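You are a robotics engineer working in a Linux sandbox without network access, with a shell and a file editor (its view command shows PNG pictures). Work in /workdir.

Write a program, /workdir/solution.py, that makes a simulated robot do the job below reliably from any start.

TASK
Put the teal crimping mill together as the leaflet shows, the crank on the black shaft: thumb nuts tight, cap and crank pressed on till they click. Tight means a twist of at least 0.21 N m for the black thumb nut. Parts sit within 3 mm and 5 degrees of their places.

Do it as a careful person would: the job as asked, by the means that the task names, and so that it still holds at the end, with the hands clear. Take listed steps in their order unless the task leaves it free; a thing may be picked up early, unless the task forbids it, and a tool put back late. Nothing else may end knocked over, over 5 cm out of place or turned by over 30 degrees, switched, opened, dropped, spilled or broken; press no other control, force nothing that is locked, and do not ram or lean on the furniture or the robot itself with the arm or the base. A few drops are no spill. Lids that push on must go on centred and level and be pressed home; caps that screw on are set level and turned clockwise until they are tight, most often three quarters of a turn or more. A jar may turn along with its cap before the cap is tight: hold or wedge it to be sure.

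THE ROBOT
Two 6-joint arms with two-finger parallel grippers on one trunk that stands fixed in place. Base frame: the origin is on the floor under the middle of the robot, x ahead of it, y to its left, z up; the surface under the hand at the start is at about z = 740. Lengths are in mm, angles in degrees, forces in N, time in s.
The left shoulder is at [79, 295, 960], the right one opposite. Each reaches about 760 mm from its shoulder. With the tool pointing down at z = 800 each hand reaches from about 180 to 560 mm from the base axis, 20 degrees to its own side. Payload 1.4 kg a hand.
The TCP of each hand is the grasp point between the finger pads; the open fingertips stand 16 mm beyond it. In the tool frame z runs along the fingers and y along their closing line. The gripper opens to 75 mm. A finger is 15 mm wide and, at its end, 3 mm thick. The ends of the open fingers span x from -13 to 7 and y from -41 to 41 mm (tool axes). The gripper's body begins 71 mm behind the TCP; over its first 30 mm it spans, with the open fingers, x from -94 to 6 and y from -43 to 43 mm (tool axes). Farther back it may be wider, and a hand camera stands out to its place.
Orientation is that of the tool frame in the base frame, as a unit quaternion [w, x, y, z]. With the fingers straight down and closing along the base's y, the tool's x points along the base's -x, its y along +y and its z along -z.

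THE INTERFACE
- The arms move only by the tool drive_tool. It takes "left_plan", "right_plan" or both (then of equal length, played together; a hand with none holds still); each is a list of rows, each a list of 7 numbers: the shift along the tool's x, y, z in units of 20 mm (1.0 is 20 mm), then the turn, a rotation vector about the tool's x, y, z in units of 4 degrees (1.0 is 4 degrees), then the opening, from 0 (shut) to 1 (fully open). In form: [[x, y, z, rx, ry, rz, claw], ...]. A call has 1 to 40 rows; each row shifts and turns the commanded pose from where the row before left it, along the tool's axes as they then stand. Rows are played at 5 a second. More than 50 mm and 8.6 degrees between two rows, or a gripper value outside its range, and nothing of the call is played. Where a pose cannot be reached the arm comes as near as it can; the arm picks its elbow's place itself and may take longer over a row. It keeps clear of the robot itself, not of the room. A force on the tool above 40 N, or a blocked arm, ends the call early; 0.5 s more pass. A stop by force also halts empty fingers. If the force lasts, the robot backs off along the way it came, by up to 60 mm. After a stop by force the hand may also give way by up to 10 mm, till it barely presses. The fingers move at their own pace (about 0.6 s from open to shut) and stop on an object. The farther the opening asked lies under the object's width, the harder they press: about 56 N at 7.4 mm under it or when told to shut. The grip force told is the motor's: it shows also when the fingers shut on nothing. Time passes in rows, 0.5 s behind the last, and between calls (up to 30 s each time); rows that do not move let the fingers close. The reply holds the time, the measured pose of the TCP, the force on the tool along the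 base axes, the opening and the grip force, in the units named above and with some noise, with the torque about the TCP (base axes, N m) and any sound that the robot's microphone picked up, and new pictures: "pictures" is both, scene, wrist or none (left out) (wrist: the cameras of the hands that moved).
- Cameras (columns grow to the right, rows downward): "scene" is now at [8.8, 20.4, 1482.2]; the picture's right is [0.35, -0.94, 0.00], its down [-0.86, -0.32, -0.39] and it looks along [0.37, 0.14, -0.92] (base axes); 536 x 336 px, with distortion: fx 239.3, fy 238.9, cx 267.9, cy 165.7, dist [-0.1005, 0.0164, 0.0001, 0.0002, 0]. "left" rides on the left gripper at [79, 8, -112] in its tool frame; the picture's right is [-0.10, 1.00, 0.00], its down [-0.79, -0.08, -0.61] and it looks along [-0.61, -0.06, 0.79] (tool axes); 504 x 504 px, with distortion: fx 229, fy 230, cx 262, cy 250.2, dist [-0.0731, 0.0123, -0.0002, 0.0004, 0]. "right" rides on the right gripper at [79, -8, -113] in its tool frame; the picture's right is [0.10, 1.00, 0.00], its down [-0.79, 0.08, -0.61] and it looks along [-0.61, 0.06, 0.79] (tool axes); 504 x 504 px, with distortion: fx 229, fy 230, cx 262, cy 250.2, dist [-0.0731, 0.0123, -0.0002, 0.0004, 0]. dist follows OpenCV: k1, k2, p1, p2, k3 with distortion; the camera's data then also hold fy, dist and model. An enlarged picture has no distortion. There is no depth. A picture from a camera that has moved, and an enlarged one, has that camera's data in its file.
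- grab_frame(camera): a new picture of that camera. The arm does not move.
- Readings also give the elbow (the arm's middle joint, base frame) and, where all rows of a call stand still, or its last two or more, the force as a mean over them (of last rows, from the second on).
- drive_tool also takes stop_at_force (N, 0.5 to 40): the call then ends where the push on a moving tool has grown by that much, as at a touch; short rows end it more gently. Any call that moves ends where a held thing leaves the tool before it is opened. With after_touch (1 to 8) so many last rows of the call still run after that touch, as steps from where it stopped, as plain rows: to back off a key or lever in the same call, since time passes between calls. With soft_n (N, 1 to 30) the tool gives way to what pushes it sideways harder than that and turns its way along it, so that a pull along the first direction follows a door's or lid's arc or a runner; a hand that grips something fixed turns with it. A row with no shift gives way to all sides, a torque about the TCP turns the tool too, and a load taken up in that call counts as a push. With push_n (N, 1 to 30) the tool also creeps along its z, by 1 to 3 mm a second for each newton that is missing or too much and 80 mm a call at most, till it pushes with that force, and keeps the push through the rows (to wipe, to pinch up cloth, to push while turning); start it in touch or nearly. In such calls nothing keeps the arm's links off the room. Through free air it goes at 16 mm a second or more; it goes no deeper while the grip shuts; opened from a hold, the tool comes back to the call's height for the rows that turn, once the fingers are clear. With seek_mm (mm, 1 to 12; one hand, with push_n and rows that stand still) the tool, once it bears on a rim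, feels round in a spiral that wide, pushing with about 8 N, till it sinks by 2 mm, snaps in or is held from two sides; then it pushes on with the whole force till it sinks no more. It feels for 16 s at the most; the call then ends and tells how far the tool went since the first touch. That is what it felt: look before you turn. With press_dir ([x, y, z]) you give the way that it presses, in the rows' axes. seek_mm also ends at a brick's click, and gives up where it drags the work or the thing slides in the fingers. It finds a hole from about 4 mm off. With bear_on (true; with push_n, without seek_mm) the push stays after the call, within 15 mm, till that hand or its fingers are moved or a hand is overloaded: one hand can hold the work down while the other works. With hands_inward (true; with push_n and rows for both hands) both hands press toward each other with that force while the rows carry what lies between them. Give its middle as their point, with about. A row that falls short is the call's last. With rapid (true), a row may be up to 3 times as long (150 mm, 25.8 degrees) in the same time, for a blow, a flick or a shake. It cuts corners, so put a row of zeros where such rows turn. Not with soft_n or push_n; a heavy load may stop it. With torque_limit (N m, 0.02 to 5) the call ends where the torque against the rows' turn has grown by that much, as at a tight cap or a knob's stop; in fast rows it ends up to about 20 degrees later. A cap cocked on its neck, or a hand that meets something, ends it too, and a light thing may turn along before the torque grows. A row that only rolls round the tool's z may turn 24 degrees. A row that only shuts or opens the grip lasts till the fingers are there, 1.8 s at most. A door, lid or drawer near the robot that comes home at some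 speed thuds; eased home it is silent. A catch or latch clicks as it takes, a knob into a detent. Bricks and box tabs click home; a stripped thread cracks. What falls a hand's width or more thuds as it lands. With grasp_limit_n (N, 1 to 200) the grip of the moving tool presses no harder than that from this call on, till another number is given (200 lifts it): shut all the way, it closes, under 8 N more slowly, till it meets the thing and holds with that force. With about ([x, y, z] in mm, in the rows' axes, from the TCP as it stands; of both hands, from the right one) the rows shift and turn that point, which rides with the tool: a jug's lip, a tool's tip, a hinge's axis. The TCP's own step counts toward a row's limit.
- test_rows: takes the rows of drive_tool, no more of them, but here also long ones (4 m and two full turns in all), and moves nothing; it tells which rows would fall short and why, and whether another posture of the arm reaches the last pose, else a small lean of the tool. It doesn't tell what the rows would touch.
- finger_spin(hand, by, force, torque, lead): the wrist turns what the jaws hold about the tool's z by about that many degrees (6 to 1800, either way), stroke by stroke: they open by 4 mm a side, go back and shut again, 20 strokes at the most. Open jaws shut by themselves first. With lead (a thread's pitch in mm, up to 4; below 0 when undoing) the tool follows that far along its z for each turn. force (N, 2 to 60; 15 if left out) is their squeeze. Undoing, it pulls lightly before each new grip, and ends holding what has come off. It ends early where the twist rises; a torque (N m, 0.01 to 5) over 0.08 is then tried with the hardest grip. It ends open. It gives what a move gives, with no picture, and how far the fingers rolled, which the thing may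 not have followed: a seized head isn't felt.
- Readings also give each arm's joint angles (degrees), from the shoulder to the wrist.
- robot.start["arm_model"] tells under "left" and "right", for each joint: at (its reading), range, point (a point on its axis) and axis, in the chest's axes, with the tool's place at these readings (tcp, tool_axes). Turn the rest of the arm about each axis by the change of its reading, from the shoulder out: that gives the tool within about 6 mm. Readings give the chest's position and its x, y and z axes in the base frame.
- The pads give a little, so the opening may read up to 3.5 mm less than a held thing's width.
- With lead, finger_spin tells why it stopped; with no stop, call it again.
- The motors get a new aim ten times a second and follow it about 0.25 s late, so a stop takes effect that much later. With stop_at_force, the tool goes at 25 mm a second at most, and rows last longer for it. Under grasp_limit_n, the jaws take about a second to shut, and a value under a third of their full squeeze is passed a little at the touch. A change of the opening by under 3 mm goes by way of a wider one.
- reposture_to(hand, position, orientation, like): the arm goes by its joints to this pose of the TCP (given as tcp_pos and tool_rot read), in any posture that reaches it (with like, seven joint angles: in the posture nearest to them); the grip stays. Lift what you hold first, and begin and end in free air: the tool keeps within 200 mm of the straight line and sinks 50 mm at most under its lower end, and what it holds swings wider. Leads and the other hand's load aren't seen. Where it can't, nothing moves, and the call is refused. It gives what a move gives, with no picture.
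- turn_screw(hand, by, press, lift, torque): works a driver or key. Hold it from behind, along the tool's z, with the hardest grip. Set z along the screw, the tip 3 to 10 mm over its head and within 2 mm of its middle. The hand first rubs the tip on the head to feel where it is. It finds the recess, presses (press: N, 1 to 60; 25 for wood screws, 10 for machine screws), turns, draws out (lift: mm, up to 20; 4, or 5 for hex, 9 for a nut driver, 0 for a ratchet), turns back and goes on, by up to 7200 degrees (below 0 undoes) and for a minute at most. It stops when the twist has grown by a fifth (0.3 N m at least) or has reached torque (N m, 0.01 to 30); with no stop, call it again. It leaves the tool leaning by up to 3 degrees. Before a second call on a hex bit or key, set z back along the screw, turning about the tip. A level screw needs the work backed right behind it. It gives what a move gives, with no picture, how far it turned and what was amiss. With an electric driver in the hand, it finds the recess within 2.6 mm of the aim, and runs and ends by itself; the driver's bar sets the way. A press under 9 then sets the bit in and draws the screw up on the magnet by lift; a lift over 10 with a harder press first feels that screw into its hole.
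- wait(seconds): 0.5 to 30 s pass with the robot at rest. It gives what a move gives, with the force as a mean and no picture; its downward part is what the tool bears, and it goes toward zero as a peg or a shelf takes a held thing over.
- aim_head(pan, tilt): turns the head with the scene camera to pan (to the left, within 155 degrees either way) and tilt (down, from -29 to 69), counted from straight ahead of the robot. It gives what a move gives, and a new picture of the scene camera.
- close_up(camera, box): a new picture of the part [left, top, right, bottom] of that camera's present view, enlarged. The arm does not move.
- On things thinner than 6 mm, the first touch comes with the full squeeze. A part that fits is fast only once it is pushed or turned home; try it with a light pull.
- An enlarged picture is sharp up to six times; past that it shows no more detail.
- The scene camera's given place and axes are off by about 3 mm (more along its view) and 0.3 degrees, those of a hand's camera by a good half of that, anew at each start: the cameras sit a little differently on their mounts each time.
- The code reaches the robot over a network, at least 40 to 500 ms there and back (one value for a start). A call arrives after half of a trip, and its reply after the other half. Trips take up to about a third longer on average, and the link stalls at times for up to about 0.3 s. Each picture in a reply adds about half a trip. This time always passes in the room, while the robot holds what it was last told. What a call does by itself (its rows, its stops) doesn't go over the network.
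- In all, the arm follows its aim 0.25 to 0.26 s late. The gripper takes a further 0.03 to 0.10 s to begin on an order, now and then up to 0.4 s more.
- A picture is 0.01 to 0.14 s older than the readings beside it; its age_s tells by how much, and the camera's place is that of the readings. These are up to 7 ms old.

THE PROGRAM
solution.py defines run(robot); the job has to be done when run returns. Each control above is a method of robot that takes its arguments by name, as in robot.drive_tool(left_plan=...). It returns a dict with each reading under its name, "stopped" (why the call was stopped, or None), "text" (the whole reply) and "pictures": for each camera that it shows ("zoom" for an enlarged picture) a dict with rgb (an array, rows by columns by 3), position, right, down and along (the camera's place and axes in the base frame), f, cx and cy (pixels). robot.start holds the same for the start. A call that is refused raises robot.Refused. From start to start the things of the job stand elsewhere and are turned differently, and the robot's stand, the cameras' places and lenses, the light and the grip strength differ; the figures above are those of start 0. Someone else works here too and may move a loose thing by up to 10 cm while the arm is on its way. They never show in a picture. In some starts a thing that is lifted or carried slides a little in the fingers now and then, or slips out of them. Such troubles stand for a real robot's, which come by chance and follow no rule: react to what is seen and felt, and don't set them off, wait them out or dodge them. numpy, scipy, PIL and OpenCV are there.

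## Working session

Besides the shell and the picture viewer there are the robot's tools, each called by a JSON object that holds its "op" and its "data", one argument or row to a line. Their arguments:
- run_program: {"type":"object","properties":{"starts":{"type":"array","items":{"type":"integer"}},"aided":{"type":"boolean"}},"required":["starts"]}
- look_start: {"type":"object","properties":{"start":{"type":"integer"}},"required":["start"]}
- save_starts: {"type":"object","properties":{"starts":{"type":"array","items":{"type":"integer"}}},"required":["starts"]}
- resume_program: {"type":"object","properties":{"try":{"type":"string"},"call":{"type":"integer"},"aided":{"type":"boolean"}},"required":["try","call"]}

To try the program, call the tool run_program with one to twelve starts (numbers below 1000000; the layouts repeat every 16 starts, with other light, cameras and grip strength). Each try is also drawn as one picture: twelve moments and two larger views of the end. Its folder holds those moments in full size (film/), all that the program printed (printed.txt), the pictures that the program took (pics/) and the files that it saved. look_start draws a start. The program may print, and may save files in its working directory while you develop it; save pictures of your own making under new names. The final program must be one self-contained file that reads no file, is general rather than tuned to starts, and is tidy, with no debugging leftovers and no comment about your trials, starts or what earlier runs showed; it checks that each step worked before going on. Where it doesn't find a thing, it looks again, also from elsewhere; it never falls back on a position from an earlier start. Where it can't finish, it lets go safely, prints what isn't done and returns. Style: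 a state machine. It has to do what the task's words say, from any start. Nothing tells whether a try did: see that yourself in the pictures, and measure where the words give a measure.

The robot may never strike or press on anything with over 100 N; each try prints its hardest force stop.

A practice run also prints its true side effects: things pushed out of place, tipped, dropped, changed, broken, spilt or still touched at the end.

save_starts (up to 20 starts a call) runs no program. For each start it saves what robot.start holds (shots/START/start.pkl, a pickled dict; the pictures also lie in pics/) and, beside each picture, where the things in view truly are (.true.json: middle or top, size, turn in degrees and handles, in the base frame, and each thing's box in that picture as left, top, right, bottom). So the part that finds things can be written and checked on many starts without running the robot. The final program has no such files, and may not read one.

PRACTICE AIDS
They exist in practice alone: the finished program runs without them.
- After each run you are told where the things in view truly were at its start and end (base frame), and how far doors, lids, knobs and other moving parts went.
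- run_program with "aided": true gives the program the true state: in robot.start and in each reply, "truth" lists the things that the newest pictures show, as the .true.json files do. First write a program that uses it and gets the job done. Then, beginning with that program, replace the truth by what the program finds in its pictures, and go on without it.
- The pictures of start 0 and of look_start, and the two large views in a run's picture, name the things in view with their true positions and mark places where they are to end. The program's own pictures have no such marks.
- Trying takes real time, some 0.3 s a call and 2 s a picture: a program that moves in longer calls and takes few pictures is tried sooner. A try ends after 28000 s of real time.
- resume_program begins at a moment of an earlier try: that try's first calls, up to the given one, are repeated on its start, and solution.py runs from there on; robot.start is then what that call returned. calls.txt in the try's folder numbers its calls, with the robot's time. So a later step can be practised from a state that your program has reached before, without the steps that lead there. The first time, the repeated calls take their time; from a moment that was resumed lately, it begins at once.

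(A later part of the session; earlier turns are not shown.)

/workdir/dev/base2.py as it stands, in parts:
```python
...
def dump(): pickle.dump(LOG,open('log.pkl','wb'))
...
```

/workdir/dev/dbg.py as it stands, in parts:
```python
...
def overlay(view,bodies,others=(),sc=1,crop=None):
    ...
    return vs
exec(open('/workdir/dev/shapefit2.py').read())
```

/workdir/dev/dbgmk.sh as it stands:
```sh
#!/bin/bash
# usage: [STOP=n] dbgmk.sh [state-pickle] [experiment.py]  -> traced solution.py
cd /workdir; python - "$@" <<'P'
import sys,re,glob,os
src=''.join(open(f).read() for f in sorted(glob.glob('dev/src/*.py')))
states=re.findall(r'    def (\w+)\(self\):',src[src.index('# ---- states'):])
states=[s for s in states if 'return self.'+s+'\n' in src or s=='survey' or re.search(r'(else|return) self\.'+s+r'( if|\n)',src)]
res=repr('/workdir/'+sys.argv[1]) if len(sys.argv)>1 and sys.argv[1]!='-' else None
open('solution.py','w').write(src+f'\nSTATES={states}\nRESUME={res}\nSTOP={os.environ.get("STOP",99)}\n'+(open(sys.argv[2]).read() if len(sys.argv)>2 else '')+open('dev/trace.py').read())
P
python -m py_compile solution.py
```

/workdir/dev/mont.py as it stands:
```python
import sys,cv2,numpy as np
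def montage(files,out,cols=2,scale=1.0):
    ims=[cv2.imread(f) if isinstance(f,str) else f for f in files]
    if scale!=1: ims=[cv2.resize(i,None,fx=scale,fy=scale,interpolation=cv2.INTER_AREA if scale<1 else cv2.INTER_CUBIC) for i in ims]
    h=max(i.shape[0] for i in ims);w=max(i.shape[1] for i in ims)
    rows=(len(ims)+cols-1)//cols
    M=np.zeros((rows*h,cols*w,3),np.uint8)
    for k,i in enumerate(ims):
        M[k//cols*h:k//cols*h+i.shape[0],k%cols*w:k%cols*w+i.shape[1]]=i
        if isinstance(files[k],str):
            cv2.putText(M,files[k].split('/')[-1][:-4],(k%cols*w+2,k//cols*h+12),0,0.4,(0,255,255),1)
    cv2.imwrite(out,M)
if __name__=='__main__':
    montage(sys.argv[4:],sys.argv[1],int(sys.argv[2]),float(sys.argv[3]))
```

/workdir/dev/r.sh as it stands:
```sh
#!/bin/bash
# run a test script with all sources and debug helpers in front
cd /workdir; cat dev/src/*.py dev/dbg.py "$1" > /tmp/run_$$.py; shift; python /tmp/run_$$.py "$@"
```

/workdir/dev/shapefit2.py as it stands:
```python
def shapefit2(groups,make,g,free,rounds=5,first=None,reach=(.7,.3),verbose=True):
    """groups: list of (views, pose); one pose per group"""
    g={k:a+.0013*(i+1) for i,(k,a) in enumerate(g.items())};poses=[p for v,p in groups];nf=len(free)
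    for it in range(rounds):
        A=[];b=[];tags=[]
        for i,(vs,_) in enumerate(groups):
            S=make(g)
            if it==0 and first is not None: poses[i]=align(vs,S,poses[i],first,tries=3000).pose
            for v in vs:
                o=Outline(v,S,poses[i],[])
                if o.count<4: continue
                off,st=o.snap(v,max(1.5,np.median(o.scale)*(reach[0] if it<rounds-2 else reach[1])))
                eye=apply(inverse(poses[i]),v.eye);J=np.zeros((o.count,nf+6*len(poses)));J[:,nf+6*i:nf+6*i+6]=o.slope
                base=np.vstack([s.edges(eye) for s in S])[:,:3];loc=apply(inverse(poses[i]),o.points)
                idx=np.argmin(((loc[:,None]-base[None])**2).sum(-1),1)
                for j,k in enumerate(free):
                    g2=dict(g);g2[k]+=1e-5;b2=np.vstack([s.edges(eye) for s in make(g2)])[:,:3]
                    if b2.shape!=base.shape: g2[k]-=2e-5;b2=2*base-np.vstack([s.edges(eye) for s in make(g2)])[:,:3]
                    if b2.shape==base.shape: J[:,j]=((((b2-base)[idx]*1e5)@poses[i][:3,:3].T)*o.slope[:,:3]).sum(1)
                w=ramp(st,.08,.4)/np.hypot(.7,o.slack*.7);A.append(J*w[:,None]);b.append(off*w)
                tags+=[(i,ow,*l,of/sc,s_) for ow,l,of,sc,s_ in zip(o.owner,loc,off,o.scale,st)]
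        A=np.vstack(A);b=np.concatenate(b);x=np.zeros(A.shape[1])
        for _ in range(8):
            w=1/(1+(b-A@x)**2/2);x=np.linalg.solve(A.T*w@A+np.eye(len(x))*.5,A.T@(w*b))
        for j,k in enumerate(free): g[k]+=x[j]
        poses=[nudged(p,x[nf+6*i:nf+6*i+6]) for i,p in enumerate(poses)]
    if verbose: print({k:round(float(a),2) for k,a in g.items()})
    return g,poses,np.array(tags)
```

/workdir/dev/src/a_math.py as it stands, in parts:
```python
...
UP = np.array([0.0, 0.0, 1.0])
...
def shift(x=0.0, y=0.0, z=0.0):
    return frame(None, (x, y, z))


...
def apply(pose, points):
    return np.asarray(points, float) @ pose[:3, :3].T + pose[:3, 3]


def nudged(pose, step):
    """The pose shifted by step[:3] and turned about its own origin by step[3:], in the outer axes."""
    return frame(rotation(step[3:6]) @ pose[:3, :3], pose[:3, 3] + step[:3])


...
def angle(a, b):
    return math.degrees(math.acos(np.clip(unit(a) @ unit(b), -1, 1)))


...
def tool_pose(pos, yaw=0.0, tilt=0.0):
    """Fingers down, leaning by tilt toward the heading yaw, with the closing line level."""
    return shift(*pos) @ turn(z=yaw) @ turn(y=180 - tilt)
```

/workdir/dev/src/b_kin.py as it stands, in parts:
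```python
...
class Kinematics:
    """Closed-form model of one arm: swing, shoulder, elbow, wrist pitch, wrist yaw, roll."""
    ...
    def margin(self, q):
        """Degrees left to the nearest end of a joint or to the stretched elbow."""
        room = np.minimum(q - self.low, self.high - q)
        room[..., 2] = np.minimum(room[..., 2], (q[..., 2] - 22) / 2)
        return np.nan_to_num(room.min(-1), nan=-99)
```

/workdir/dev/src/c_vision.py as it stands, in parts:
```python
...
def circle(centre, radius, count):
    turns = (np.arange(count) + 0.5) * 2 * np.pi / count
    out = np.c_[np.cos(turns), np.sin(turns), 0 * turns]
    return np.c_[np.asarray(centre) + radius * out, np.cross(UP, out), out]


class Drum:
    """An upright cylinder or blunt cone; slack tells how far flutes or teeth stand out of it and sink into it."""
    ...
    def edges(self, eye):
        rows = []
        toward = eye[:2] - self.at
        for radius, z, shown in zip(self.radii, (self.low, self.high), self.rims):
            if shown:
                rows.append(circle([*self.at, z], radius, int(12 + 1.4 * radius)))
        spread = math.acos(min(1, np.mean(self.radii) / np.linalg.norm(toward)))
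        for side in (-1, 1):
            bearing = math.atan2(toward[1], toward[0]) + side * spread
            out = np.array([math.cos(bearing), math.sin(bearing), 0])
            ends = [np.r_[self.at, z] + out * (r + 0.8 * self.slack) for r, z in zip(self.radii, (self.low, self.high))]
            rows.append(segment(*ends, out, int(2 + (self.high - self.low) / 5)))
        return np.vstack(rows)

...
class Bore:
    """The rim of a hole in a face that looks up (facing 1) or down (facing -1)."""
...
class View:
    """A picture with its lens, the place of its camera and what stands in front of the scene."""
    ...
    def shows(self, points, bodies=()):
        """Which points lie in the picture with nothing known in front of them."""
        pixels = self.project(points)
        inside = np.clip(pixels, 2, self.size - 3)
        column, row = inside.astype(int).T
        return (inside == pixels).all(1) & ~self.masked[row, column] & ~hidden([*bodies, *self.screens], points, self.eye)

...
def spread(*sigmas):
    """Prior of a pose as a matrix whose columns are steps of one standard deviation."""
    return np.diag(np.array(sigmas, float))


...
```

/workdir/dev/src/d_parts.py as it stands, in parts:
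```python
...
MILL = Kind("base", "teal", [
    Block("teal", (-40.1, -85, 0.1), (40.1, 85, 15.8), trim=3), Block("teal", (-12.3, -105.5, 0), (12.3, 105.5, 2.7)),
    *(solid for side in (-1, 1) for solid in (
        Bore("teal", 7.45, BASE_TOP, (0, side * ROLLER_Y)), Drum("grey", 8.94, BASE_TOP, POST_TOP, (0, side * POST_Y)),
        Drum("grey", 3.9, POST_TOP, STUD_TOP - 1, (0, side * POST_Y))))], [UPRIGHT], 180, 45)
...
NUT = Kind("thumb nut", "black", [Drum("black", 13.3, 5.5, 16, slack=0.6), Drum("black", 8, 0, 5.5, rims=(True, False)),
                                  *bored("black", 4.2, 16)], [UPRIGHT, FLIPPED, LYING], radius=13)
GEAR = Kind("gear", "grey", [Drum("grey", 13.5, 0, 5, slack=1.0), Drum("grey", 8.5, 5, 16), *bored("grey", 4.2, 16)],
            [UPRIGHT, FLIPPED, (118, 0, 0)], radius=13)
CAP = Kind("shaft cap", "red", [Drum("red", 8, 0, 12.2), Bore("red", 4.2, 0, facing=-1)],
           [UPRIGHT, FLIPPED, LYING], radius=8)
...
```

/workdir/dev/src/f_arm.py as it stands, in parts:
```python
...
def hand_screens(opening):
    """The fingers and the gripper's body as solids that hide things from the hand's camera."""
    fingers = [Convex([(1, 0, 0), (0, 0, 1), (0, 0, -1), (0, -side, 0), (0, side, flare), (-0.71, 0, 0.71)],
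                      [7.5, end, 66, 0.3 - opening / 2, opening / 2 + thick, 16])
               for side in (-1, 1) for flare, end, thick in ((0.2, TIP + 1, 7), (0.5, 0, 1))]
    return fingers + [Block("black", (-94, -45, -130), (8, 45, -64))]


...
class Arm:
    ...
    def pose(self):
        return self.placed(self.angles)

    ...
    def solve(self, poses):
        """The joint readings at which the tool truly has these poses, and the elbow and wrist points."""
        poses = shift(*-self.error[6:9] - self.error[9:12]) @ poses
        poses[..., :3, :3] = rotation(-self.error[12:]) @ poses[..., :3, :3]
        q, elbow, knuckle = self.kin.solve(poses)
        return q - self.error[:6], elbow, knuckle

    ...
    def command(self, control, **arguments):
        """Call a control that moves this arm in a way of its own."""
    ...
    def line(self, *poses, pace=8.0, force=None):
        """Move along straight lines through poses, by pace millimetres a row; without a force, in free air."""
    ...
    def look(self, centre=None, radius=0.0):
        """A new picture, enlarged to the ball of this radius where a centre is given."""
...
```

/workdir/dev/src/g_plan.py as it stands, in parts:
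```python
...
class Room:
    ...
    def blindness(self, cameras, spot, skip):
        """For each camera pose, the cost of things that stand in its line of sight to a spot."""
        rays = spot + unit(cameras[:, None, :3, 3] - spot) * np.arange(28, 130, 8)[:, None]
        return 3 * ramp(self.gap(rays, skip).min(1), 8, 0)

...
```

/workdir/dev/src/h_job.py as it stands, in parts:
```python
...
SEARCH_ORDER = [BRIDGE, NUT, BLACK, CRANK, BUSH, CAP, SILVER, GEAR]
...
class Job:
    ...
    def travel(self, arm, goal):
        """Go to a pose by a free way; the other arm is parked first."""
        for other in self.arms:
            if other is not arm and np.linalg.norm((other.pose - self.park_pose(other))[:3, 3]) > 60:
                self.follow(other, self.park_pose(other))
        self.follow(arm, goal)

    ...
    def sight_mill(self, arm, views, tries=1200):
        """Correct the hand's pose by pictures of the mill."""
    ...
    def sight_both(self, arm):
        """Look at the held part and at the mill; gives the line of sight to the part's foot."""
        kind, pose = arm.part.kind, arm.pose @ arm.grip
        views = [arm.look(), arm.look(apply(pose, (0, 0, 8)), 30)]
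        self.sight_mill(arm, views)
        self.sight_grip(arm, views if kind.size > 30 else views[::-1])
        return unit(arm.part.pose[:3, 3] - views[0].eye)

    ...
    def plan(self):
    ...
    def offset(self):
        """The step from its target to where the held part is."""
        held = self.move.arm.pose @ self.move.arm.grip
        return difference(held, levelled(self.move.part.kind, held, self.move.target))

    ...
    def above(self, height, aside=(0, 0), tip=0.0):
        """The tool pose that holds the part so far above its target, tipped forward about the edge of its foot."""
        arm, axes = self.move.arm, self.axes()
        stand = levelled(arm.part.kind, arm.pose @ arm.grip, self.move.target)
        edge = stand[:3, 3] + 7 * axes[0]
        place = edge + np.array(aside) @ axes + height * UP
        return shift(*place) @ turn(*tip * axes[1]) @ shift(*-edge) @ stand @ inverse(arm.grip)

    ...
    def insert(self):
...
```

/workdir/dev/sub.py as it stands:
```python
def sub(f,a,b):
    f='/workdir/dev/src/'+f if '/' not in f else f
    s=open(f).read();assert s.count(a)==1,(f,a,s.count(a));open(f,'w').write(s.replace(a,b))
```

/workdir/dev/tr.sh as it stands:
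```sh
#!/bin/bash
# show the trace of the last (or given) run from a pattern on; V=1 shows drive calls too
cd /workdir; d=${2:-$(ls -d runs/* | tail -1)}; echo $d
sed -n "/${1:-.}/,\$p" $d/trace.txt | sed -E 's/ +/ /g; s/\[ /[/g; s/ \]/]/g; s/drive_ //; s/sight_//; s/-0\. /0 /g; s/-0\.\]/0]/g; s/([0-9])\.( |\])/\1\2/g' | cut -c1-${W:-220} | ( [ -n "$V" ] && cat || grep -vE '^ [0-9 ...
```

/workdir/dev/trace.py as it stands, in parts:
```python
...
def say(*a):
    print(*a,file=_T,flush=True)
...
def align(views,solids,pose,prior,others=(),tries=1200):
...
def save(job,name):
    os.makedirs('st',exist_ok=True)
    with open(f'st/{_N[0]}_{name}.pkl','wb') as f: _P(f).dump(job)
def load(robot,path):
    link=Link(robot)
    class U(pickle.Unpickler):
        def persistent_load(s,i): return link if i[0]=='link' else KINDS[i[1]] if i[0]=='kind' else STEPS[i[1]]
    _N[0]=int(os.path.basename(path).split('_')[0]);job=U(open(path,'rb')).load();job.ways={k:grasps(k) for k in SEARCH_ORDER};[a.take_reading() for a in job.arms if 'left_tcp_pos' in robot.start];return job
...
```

View /tmp/m.jpg

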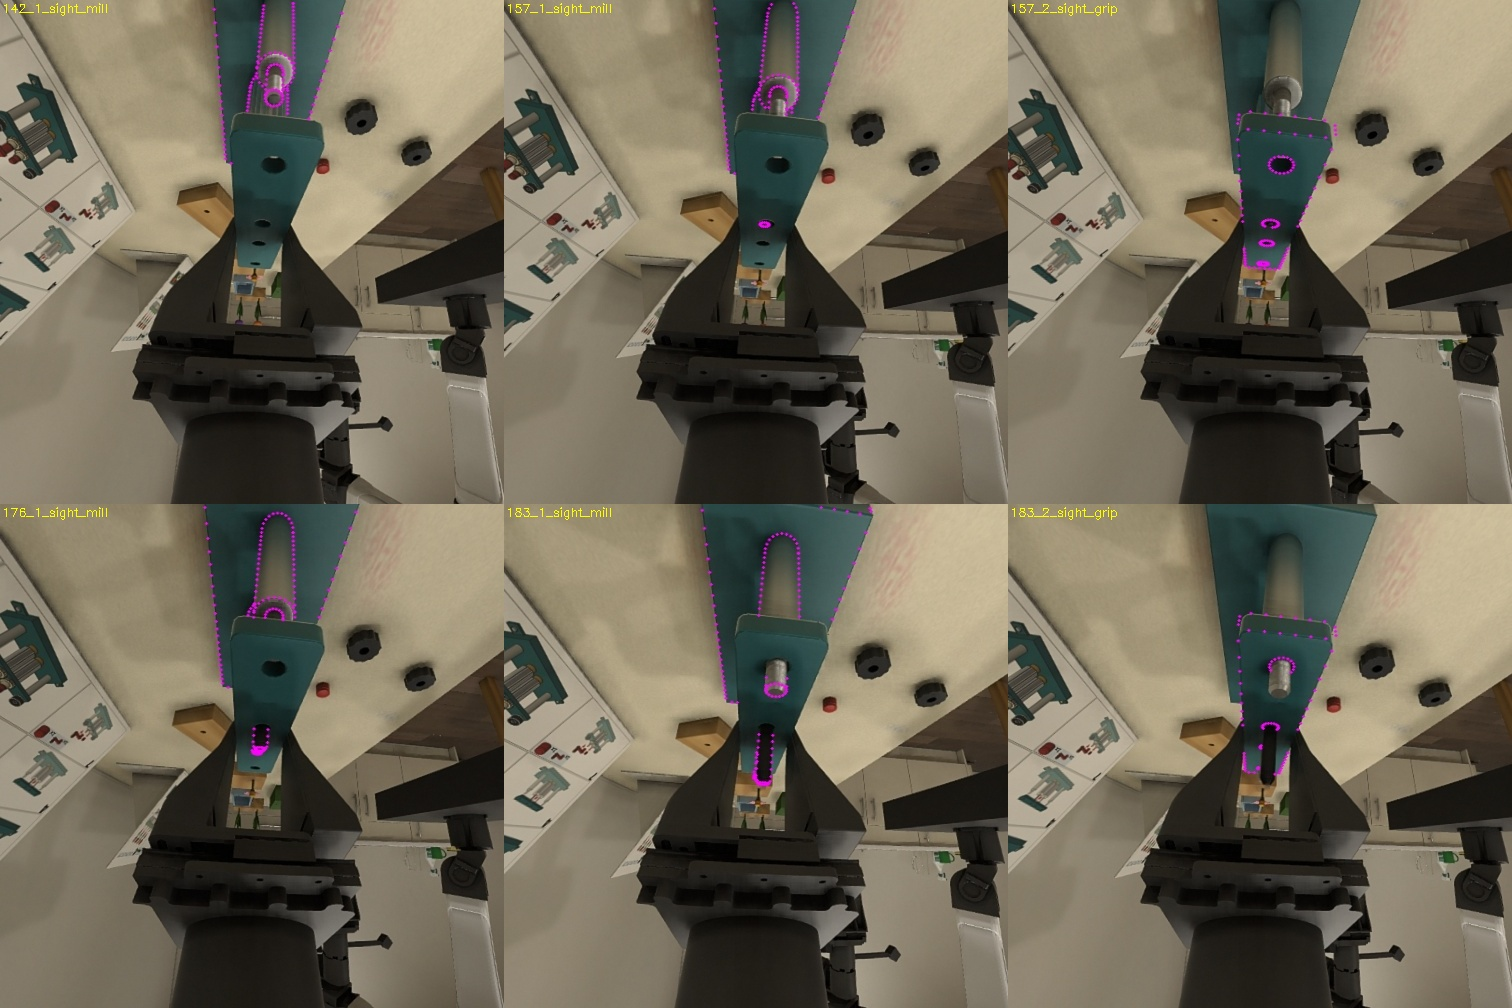

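```bash
cd /workdir
cat > /tmp/a.py <<'E'
s=pickle.load(open('shots/1/start.pkl','rb'))
k=Kinematics(s['arm_model']['left'],shift(0,0,960));print(k.low,k.high)
for p in ((478,104,866),(478,-24,866),(400,0,866),(478,-134,866)):
  for nm in ('left','right'):
    k=Kinematics(s['arm_model'][nm],shift(0,0,960))
    for lean in (0,8):
        print(p,nm,lean,np.round([k.margin(k.solve(tool_pose(p,y,lean))[0]) for y in range(-180,181,20)]).astype(int))
E
dev/r.sh /tmp/a.py
cat > /tmp/exp.py <<'E'
def experiment(job):
    _J[0]=job;job.ways[NUT]=[w for w in job.ways[NUT] if angle(w.pose[:3,2],-UP)<1]
    st=job.plan
    while st.__name__!='insert': st=st()
    arm=job.move.arm;save(job,'exp')
    def tr(): return [ (t['centre'],t['tilt'],t['yaw'],t['foot_top_z']) for t in _R if 'nut' in t['name'] and t['centre'][2]>800]
    arm.line(job.above(17),pace=2);job.sight_both(arm);arm.line(job.above(14),pace=2)
    for h in (10,7,4):
        arm.line(job.above(h),pace=1,force=0*UP);say('R',h,job.offset())
    job.sight_both(arm);say('R',job.offset(),tr());save(job,'exp')
    for k in range(1):
        r=arm.command('finger_spin',hand=arm.name,by=360,force=15,lead=1.25,torque=0.3)
        v=arm.look(apply(job.seat,(0,0,10)),30);say('R',job.offset(),arm.angles,tr())
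E
dev/dbgmk.sh runs/023_start1/st/186_plan.pkl /tmp/exp.py
```

```text
[-148.  -88.    2.  -88.    2. -118.] [173. 118. 175.  88. 178. 118.]
(478, 104, 866) left 0 [-34 -13   8  20  17  13   9   7   6   8  11  15  18  18  -2 -24 -46 -56 -34]
(478, 104, 866) left 8 [-36 -15   5  19  21  20  19  19  19  19  19  20  20  15  -5 -26 -47 -57 -36]
(478, 104, 866) right 0 [-99 -99 -99 -99 -99 -99 -99 -99 -99 -99 -99 -99 -99 -99 -99 -99 -99 -99 -99]
(478, 104, 866) right 8 [-99 -99 -99 -99 -99 -99 -99 -99 -99 -99 -99 -99 -99 -99 -99 -99 -99 -99 -99]
(478, -24, 866) left 0 [-21   0 -99 -99 -99 -99 -99 -99 -99 -99 -99 -99 -99   3 -16 -38 -60 -43 -21]
(478, -24, 866) left 8 [-99 -99 -99 -99 -99 -99 -99 -99 -99 -99 -99 -99 -99 -99 -99 -99 -99 -99 -99]
(478, -24, 866) right 0 [-26 -47 -55 -33 -12   9   9 -99 -99 -99 -99 -99 -99 -99 -99   6  12  -4 -26]
(478, -24, 866) right 8 [-28 -48 -55 -35 -14   6   7   7   5   3   2   2   3   4   6   8   6  -7 -28]
(400, 0, 866) left 0 [-17   5  22  19  16  13  11  10  11  13  16  20  22   2 -20 -41 -60 -38 -17]
(400, 0, 866) left 8 [-19   2  20  22  22  21  21  21  21  21  22  22  19  -1 -22 -43 -61 -40 -19]
(400, 0, 866) right 0 [-17 -38 -60 -41 -20   2  22  20  16  13  11  10  11  13  16  19  22   5 -17]
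(400, 0, 866) right 8 [-19 -40 -61 -43 -22  -1  19  22  22  21  21  21  21  21  22  22  20   2 -19]
(478, -134, 866) left 0 [-99 -99 -99 -99 -99 -99 -99 -99 -99 -99 -99 -99 -99 -99 -99 -99 -99 -99 -99]
(478, -134, 866) left 8 [-99 -99 -99 -99 -99 -99 -99 -99 -99 -99 -99 -99 -99 -99 -99 -99 -99 -99 -99]
(478, -134, 866) right 0 [-38 -60 -42 -20   1  22  20  17  14  12  11  12  14  17  20  23   5 -16 -38]
(478, -134, 866) right 8 [-40 -60 -43 -22  -2  19  22  23  22  22  22  22  22  23  23  21   2 -19 -40]
```

{"op": "resume_program", "data": {
  "try": "runs/023_start1",
  "call": 186,
  "aided": true
}}

```text
start 1: the program ran to its end; ended at 396 s after 26 calls; force stops 0; side effects: rib nut0 is still touched; picture: runs/024_start1/film.png
truly, at the start (base frame, mm): brass bush middle [375.0, 348.0, 749.0], turned 104.0 degrees; silver shafted roller middle [279.0, 211.0, 754.0], turned 151.0 degrees; nylon gear middle [312.0, -57.0, 748.0], turned 68.0 degrees; brass bush middle [593.0, 41.0, 749.0], turned 128.0 degrees; black shafted roller middle [523.0, 290.0, 808.0], turned -64.0 degrees; nylon gear middle [421.0, -97.0, 748.0], turned -76.0 degrees; bridge bar middle [546.0, -179.0, 762.0], turned -97.0 degrees; black thumb nut middle [309.0, 82.0, 748.0], turned 67.0 degrees; black thumb nut middle [388.0, 51.0, 748.0], turned 175.0 degrees; red shaft cap middle [401.0, 125.0, 746.0], turned 85.0 degrees; red crank middle [302.0, -197.0, 749.0], turned -1.0 degrees; roller block middle [538.0, 258.0, 753.0], turned -64.0 degrees; parts board middle [520.0, -175.0, 752.0], turned -97.0 degrees; pink crepe daisy middle [463.0, 460.0, 781.0], turned -90.0 degrees; large petal middle [354.0, -410.0, 767.0], turned 0.0 degrees; name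 plate middle [348.0, 515.0, 769.0], turned -90.0 degrees
truly, at the end (base frame, mm): brass bush middle [478.0, 55.0, 757.0], turned -38.0 degrees; silver shafted roller middle [557.0, 49.0, 756.0], turned 87.0 degrees; nylon gear middle [312.0, -57.0, 748.0], turned 68.0 degrees; brass bush middle [478.0, 25.0, 757.0], turned 32.0 degrees; black shafted roller middle [478.0, 25.0, 808.0], turned -94.0 degrees; nylon gear middle [421.0, -97.0, 748.0], turned -76.0 degrees; bridge bar middle [478.0, 40.0, 831.0], turned -90.0 degrees; black thumb nut middle [478.0, 104.0, 850.0], turned -58.0 degrees; black thumb nut middle [388.0, 51.0, 748.0], turned 175.0 degrees; red shaft cap middle [401.0, 125.0, 746.0], turned 85.0 degrees; red crank middle [302.0, -197.0, 749.0], turned -1.0 degrees; roller block middle [538.0, 258.0, 753.0], turned -64.0 degrees; leaflet middle [764.0, 65.0, 873.0], turned -97.0 degrees; large petal middle [354.0, -550.0, 767.0], turned 0.0 degrees; large petal middle [354.0, -480.0, 767.0], turned 0.0 degrees; petal drying bar middle [323.0, -515.0, 750.0], turned -90.0 degrees
```

```bash
cd /workdir; W=500 dev/tr.sh
```

```text
runs/024_start1
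plan [186] t=316 thumb nut (left)
 left final lean 0 w 27 from [306 84.3 740] to [475.8 106.2 835] err [0.7 0.2 0 0.9 2.3 -0.8 0.7 0.2 0.9 0 0 0 0 0 0] mount [-2.2 -0.2 2]
approach [186] t=316 thumb nut (left)
 190_1 part sup 0.97 n70 d [-4.4 -0.5 4.6 0 -0.1 0]
 192_1 part sup 0.97 n70 d [-0.3 0.1 1 0 0 0]
 = off target [-173.2 -22.2 -94.7 0 -0.1 0]
 truth [309.0, 82.0, 748.0] tilt 0 yaw 67.0 z [740.0, 756.0] believed [302.6 84 748.3]
grasp [194] t=336 thumb nut (left)
 197_1 grip sup 0.95 n56 d [-0.5 0.1 0.6 0 0 0]
 197_2 grip sup 0.95 n56 d [-0.6 0.1 0.7 0 0.1 0]
 = off target [-173 -22.2 -63.3 -0.1 -0.1 0] grip [0.3 0.2 -0.5 0 0.2 0]
 truth [309.0, 82.0, 778.0] tilt 0 yaw 67.0 z [770.0, 786.0] believed [302.7 84.1 779.7]
carry [197] t=338 thumb nut (left)
 = off target [-1.2 0.3 26.9 0.5 0.2 0] grip [0.3 0.2 -0.5 0 0.2 0]
line_up [198] t=344 thumb nut (left)
 200_1 mill sup 0.68 n393 d [-0.3 2.2 -1 0.2 0.2 0]
 200_2 grip sup 0.92 n112 d [0 -0.3 -0.4 0 0 0]
 200_3 grip sup 0.92 n112 d [0 0 -0.2 0.5 0.1 0]
 = off target [-0.1 -0.8 20.4 0.1 -0.1 0] grip [0.1 0.2 -0.1 0 0.3 0]
 truth [479.0, 101.0, 859.0] tilt 1 yaw -28.0 z [851.0, 867.0] believed [475.6 105.4 863.4]
 204_1 mill sup 0.66 n325 d [0 -0.3 0.3 -0.3 0.1 -0.2]
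 204_2 grip sup 0.95 n112 d [0 -0.1 -0.1 0 0 0]
 204_3 grip sup 0.95 n112 d [0 0.3 0.1 0.7 0.1 0]
R 10 [-0.3 -0.2 15.6 0 -0.5 0]
R 7 [0 0 15.6 -0.1 -0.6 0]
R 4 [0.2 0 15.3 -0.1 -0.8 0]
 210_1 mill sup 0.64 n328 d [0.2 0.1 -0.9 -0.1 0 0.1]
 210_2 grip sup 0.92 n112 d [0 0.1 0.2 0 0 0]
 210_3 grip sup 0.91 n112 d [0 0.8 0.6 1.7 0.1 0]
R [0.8 0 16.5 0 -0.9 0] [([479.0, 102.0, 855.0], 1, -28.0, [847.0, 863.0])]
 211 finger l n0 {'hand': 'left', 'by': 360, 'force': 15, 'lead': 1.25, 'torque': 0.3} F [-0.4 -0.2 1.1] w 26.8 fingers rolled: 33.0 strokes: 4 stopped: the arm has no room for the strokes
R [2 1.6 12.3 -0.7 0 0] [28.9 41.7 73.5 63.6 86.7 -106.8] [([478.0, 104.0, 850.0], 0, -58.0, [842.0, 858.0])]
```

```bash
cd /workdir; d=runs/024_start1; ls $d/pics | grep png | tail -8; python dev/mont.py /tmp/m.jpg 3 1.0 $d/ov/{192_1_sight_part,210_1_sight_mill,210_2_sight_grip}.jpg $(ls $d/pics/*zoom.png | tail -3)
```

```text
228_zoom.png
231_left.png
232_zoom.png
235_left.png
236_zoom.png
241_left.png
242_zoom.png
245_zoom.png
```

View /tmp/m.jpg

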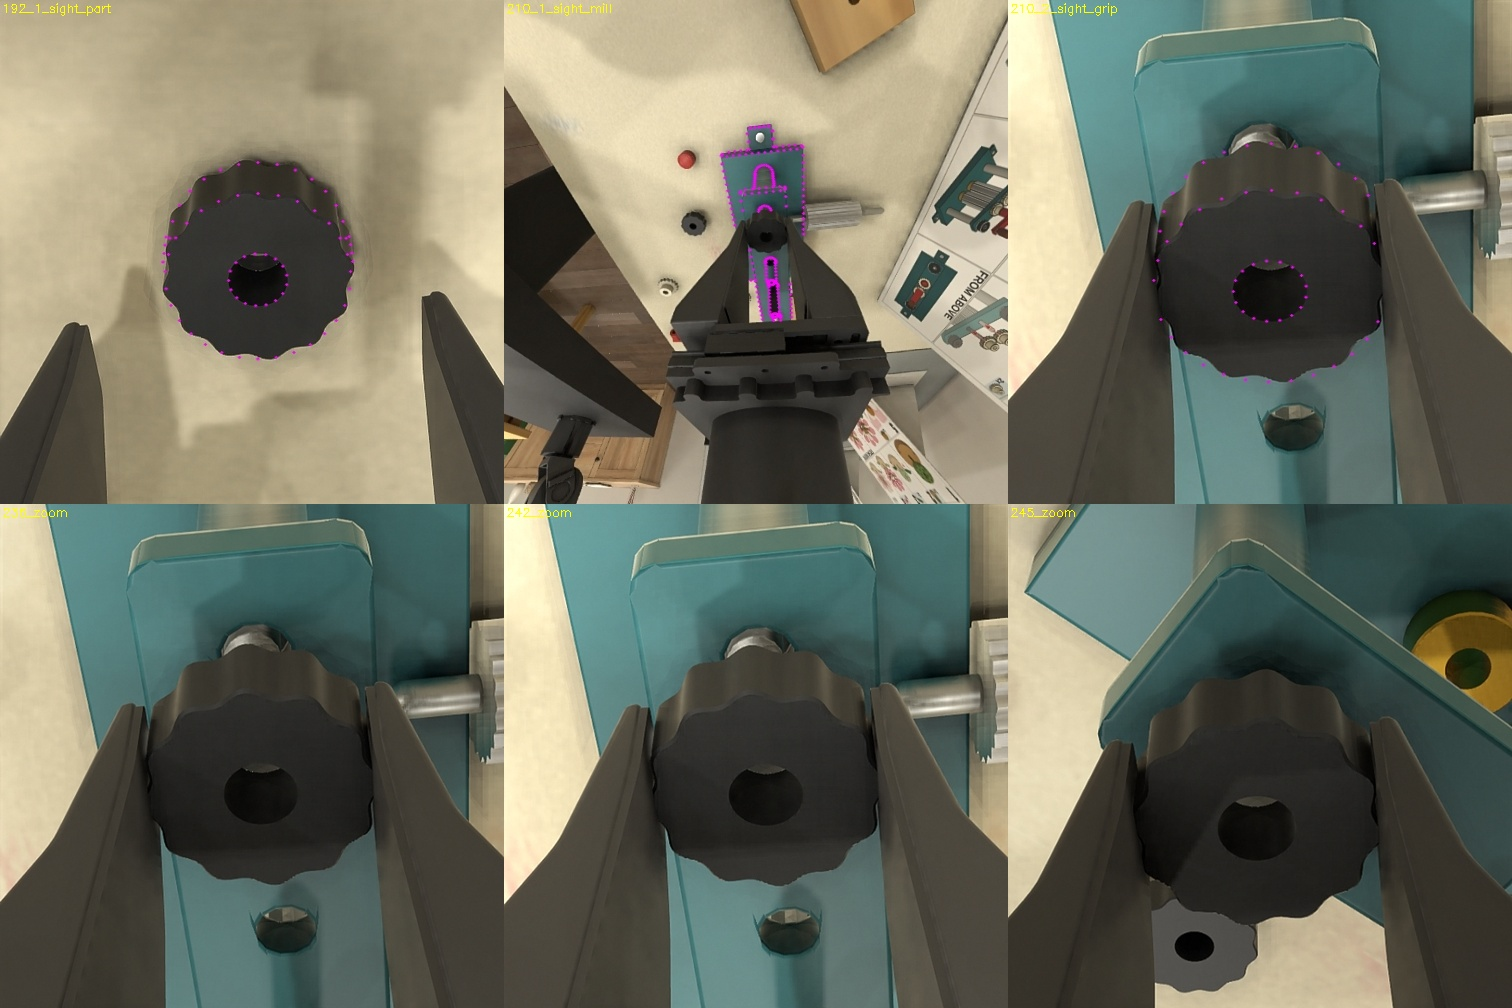

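```bash
cd /workdir
cat > /tmp/exp.py <<'E'
def experiment(job):
    _J[0]=job;arm=job.arms[0];L=[];arm.opening=55;mill=job.room.mill.pose
    for kind,xy in ((NUT,(388,51)),(CAP,(401,125)),(GEAR,(421,-97))):
        part=min((p for p in job.room.parts if p.kind is kind),key=lambda p:np.linalg.norm(p.pose[:2,3]-xy))
        for lean in (0,15,35):
            c=[]
            for yaw in range(-180,180,10):
                T=tool_pose(part.pose[:3,3]+(0,0,16),yaw,lean)@shift(z=-22)
                cost=job.room.cost(arm,T[None],55,[])[0]
                v=View(arm.lens);v.pose=T@arm.camera;v.screens=[(hand_screens(55),T)]
                c.append((cost-8*v.shows(apply(mill,MILL.points)).mean()+job.room.blindness((T@arm.camera)[None],part.middle,[part])[0],yaw,T))
            cost,yaw,T=min(c,key=lambda e:e[0]);say('R',kind.name,lean,yaw,cost)
            if not np.isfinite(cost): continue
            try:
                job.travel(arm,T)
                vs=[arm.look(),arm.look(apply(mill,(0,0,40)),110),arm.look(part.middle,25)]
                job.sight_mill(arm,vs)
            except Trouble as e: say('R',e);continue
            L.append((kind.name,part.pose,mill,[(v.rgb.astype(np.uint8),v.focal,v.centre,v.dist,v.pose) for v in vs],arm.pose))
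    pickle.dump(L,open('L.pkl','wb'))
E
dev/dbgmk.sh runs/022_start1/st/13_approach.pkl /tmp/exp.py
```

```text
(no output)
```

{"op": "resume_program", "data": {
  "try": "runs/022_start1",
  "call": 13
}}

```text
start 1: the program ran to its end; ended at 88 s after 36 calls; force stops 0; side effects: none; picture: runs/025_start1/film.png
truly, at the start (base frame, mm): brass bush middle [375.0, 348.0, 749.0], turned 104.0 degrees; silver shafted roller middle [279.0, 211.0, 754.0], turned 151.0 degrees; nylon gear middle [312.0, -57.0, 748.0], turned 68.0 degrees; brass bush middle [593.0, 41.0, 749.0], turned 128.0 degrees; black shafted roller middle [523.0, 290.0, 808.0], turned -64.0 degrees; nylon gear middle [421.0, -97.0, 748.0], turned -76.0 degrees; bridge bar middle [546.0, -179.0, 762.0], turned -97.0 degrees; black thumb nut middle [309.0, 82.0, 748.0], turned 67.0 degrees; black thumb nut middle [388.0, 51.0, 748.0], turned 175.0 degrees; red shaft cap middle [401.0, 125.0, 746.0], turned 85.0 degrees; red crank middle [302.0, -197.0, 749.0], turned -1.0 degrees; roller block middle [538.0, 258.0, 753.0], turned -64.0 degrees; parts board middle [520.0, -175.0, 752.0], turned -97.0 degrees; pink crepe daisy middle [463.0, 460.0, 781.0], turned -90.0 degrees; large petal middle [354.0, -410.0, 767.0], turned 0.0 degrees; name plate middle [348.0, 515.0, 769.0], turned -90.0 degrees
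truly, at the end (base frame, mm): brass bush middle [375.0, 348.0, 749.0], turned 104.0 degrees; nylon gear middle [312.0, -57.0, 748.0], turned 68.0 degrees; brass bush middle [593.0, 41.0, 749.0], turned 128.0 degrees; black shafted roller middle [523.0, 290.0, 808.0], turned -64.0 degrees; nylon gear middle [421.0, -97.0, 748.0], turned -76.0 degrees; bridge bar middle [546.0, -179.0, 762.0], turned -97.0 degrees; black thumb nut middle [309.0, 82.0, 748.0], turned 67.0 degrees; black thumb nut middle [388.0, 51.0, 748.0], turned 175.0 degrees; red shaft cap middle [401.0, 125.0, 746.0], turned 85.0 degrees; red crank middle [302.0, -197.0, 749.0], turned -1.0 degrees; parts board middle [520.0, -175.0, 752.0], turned -97.0 degrees; large petal middle [354.0, -480.0, 767.0], turned 0.0 degrees; large petal middle [354.0, -550.0, 767.0], turned 0.0 degrees; petal drying bar middle [323.0, -515.0, 750.0], turned -90.0 degrees; large petal middle [354.0, -410.0, 767.0], turned 0.0 degrees; large petal middle [354.0, -620.0, 767.0], turned 0.0 degrees
```

```bash
cd /workdir; W=500 dev/tr.sh
```

```text
runs/025_start1
R thumb nut 0 -110 -6.701388888888889
 017_1 mill sup 0.82 n597 d [-2.6 -1.4 0.4 -0.1 0 -0.3]
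R thumb nut 15 -120 -6.680555555555555
 021_1 mill sup 0.82 n540 d [0 0.8 -0.2 -0.2 0.2 0.2]
R thumb nut 35 -130 -6.871775872382871
 025_1 mill sup 0.81 n341 d [-2.2 0.6 -1.3 0.2 0.5 0]
R shaft cap 0 -120 -7.333333333333333
 029_1 mill sup 0.81 n612 d [-0.3 -0.9 -0.2 0.1 -0.2 -0.2]
R shaft cap 15 -130 -7.941597995397158
 033_1 mill sup 0.81 n516 d [-0.3 1 -1 0.1 0.2 0.1]
R shaft cap 35 -120 -6.808735365438139
 037_1 mill sup 0.79 n320 d [-1.8 -0.3 -0.4 0 0.2 0.1]
R gear 0 -160 -3.7387238635631106
 041_1 mill sup 0.69 n283 d [2.8 -1.7 2.7 -0.5 0 -0.1]
R gear 15 -30 -4.084742420493188
 045_1 mill sup 0.88 n362 d [0.3 -0.5 1.3 -0.3 0 0.1]
R gear 35 10 -5.819444444444445
 049_1 mill sup 0.83 n471 d [-0.6 -2.1 1.6 -0.1 -0.2 0.1]
```

```bash
cd /workdir; cat >> dev/dbg.py <<'E'
def rawview(t,tool=None,width=55):
    rgb,focal,centre,dist,pose=t
    v=View(dict(rgb=rgb,f=focal[0],fy=focal[1],cx=centre[0]+.5,cy=centre[1]+.5,dist=dist,right=pose[:3,0],down=pose[:3,1],along=pose[:3,2],position=pose[:3,3]))
    if tool is not None: v.screens=[(hand_screens(width),tool)]
    return v
E
cat > /tmp/a.py <<'E'
L=pickle.load(open('runs/025_start1/L.pkl','rb'));ims=[]
for name,pose,mill,vs,tool in L:
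    k=next(k for k in SEARCH_ORDER if k.name==name);v=rawview(vs[2],tool)
    f=align([v],k.solids,pose,spread(4,4,.01,.01,.01,.01),tries=2000);f2=align([v],k.solids,f.pose,spread(4,4,4,.01,.01,.01),tries=0);print(name,f.pose[:3,3],round(f.support,2),f2.pose[:3,3]-f.pose[:3,3])
    ims.append(overlay(v,[(k.solids,f.pose)],crop=500))
cv2.imwrite('/tmp/m.jpg',np.vstack([np.hstack(ims[i:i+3]) for i in (0,3,6)]))
E
dev/r.sh /tmp/a.py
```

```text
thumb nut [386.32  53.71 740.  ] 0.83 [1.23 2.54 4.93]
thumb nut [386.43  53.62 740.  ] 0.81 [1.77 2.71 3.42]
thumb nut [386.27  53.33 740.  ] 0.85 [1.61 1.55 1.03]
shaft cap [399.29 127.17 740.  ] 0.49 [-0.56 -0.78 -1.72]
shaft cap [399.5  127.42 740.  ] 0.43 [-0.95 -0.87 -1.33]
shaft cap [399.89 128.15 740.  ] 0.37 [-0.65 -0.98 -0.62]
gear [419.11 -94.43 740.  ] 0.62 [1.27 0.46 2.34]
gear [419.01 -93.97 740.  ] 0.57 [-3.69  2.08  4.21]
gear [418.72 -94.59 740.  ] 0.63 [-1.74 -0.1   0.77]
```

View /tmp/m.jpg

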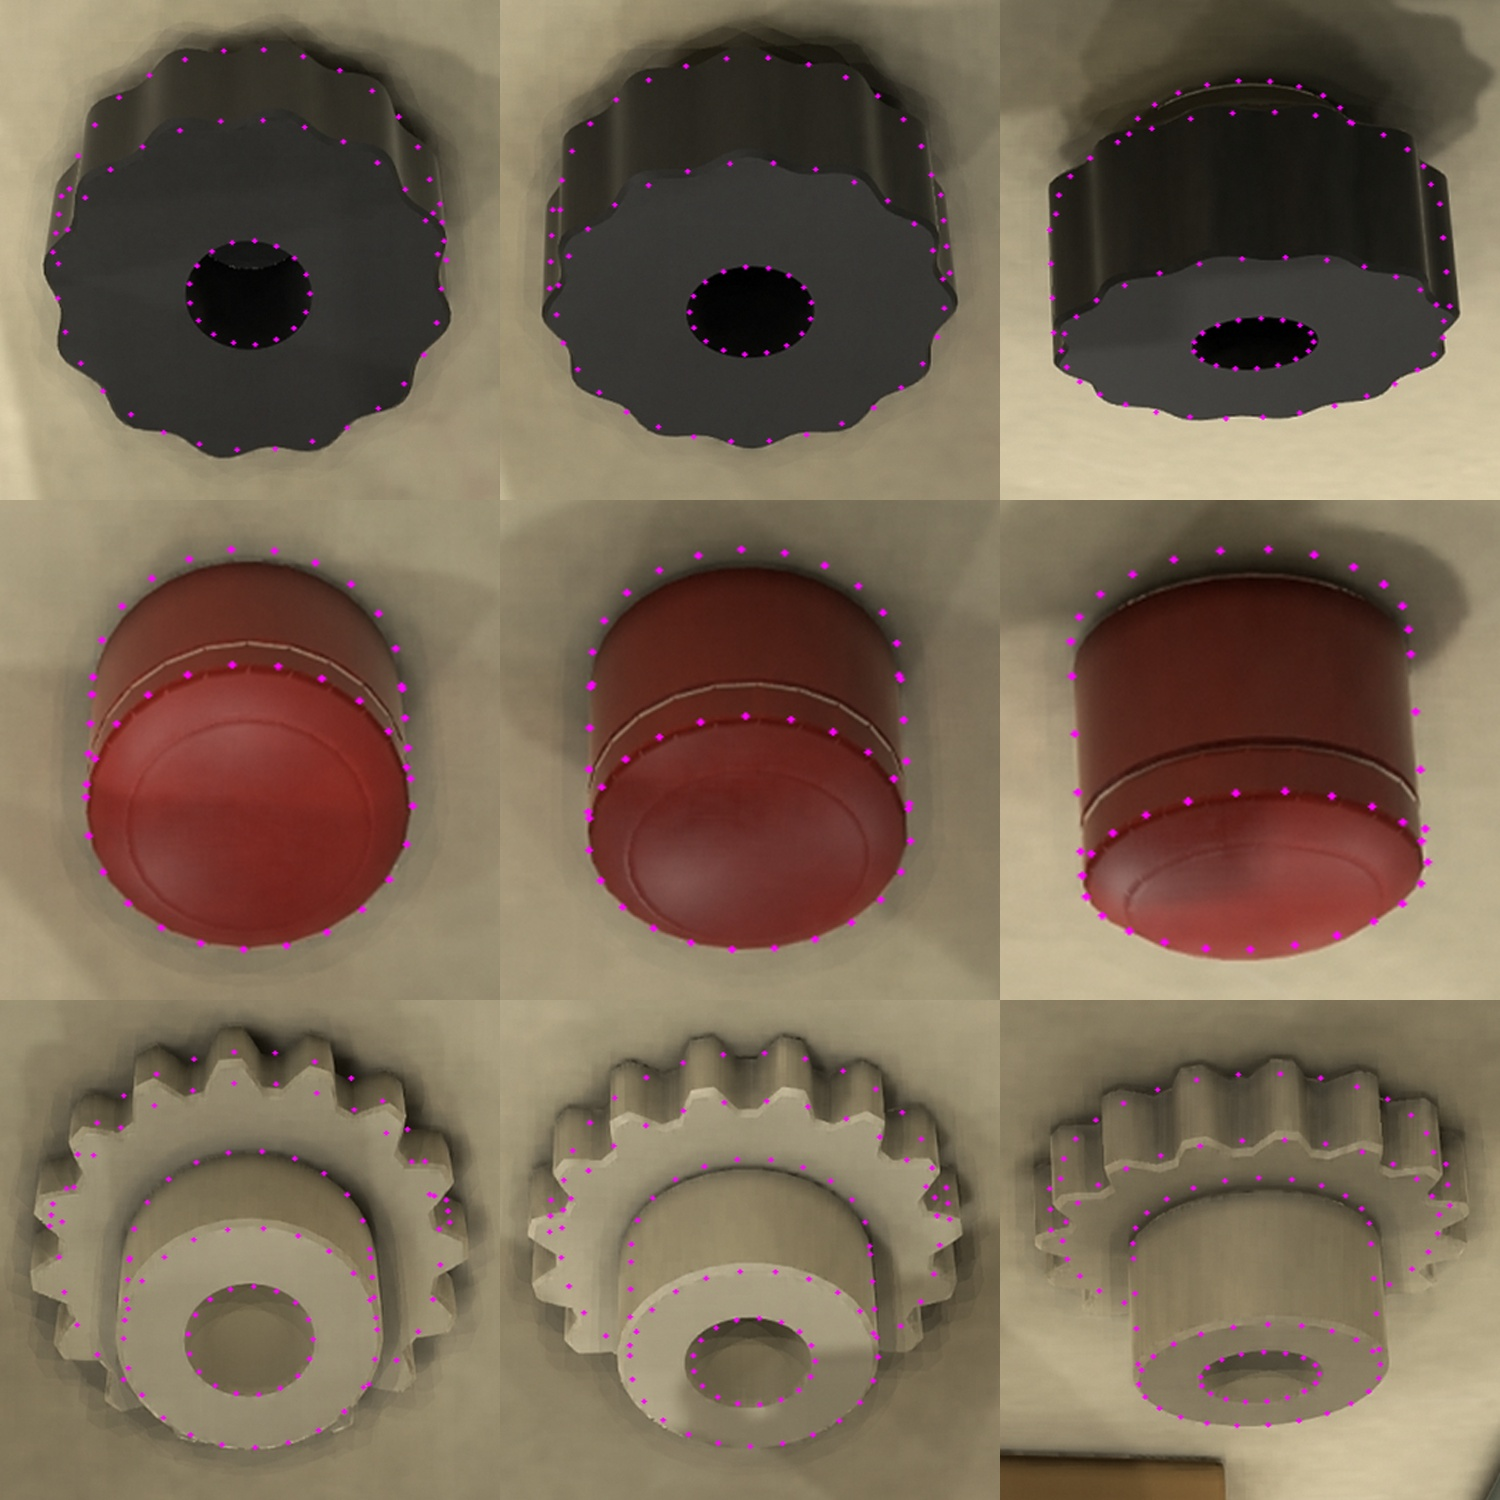

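```bash
cd /workdir; python - <<'E'
import sys;sys.path.insert(0,'dev')
from sub import sub
sub('dev/shapefit2.py',"first=None,reach=(.7,.3),verbose=True):","first=None,reach=(.7,.3),verbose=True,dof=(1,1,1,1,1,1)):")
sub('dev/shapefit2.py',"J[:,nf+6*i:nf+6*i+6]=o.slope","J[:,nf+6*i:nf+6*i+6]=o.slope*np.array(dof)")
sub('c_vision.py',"rows.append(circle([*self.at, z], radius, int(12 + 1.4 * radius)))","rows.append(circle([*self.at, z], radius, int(12 + radius * (1.4 + 4 * min(self.slack, 0.7)))))")
E
cat > /tmp/a.py <<'E'
L=pickle.load(open('runs/025_start1/L.pkl','rb'));ims=[]
M={'thumb nut':(lambda g:[Drum("black", g['R'], g['a'], g['h'], slack=0.6), Drum("black", g['c'], 0, g['a'], rims=(True, False)),Bore("black", g['b'], g['h'])],dict(R=13.5,a=5.5,h=16,c=8,b=4.3)),
 'shaft cap':(lambda g:[Drum("red", g['R'], g['z0'], g['h']),Drum("red", g['R'], g['h'], g['h2'],top=g['r2'],rims=(False,True))],dict(R=7.9,z0=.2,h=11,h2=12.4,r2=6)),
 'gear':(lambda g:[Drum("grey", g['R'], 0, g['a'], slack=1.0), Drum("grey", g['c'], g['a'], g['h']-.4,rims=(True,True)),Bore("grey", g['b'], g['h'])],dict(R=13.7,a=6,c=9,h=16,b=4.3))}
for name,(make,g) in M.items():
    E=[e for e in L if e[0]==name];G=[([rawview(e[3][2],e[4])],e[1]) for e in E]
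    G=[(vs,align(vs,make(g),p,spread(4,4,.01,.01,.01,.01),tries=2000).pose) for vs,p in G]
    g2,poses,tags=shapefit2(G,make,g,list(g),dof=(1,1,0,0,0,0),rounds=6,reach=(.5,.25));S=make(g2)
    for (vs,_),p in zip(G,poses):
        d=[align(vs,S,nudged(p,np.r_[np.random.randn(3)*1.5,0,0,0]),spread(3,3,3,.01,.01,.01),tries=1500) for _ in range(4)]
        print('  ',p[:3,3],round(d[0].support,2),np.array([f.pose[2,3]-740 for f in d]))
        ims.append(overlay(vs[0],[(S,p)],crop=400))
cv2.imwrite('/tmp/m.jpg',np.vstack([np.hstack(ims[i:i+3]) for i in (0,3,6)]))
E
dev/r.sh /tmp/a.py
```

```text
{'R': 13.6, 'a': 5.15, 'h': 16.01, 'c': 7.67, 'b': 4.37}
   [386.18  53.55 740.  ] 0.98 [0.36 0.29 0.4  0.32]
   [386.3   53.53 740.  ] 1.0 [-0.08 -0.01 -0.1  -0.11]
   [386.36  53.26 740.  ] 0.98 [-0.01 -0.01 -0.01 -0.02]
{'R': 7.97, 'z0': 0.26, 'h': 11.19, 'h2': 12.87, 'r2': 5.99}
   [398.96 126.73 740.  ] 0.66 [-0.19 -0.25 -0.22 -0.19]
   [398.8  126.81 740.  ] 0.62 [0.32 0.33 0.35 0.4 ]
   [398.81 126.6  740.  ] 0.44 [-0.16 -0.13 -0.15 -0.18]
{'R': 14.77, 'a': 5.99, 'c': 8.96, 'h': 15.92, 'b': 4.37}
   [419.08 -94.36 740.  ] 0.94 [-0.14 -0.16 -0.19 -0.15]
   [418.92 -94.4  740.  ] 0.96 [0.27 0.24 0.25 0.24]
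   [419.04 -94.43 740.  ] 0.83 [-0.13 -0.1  -0.13 -0.14]
```

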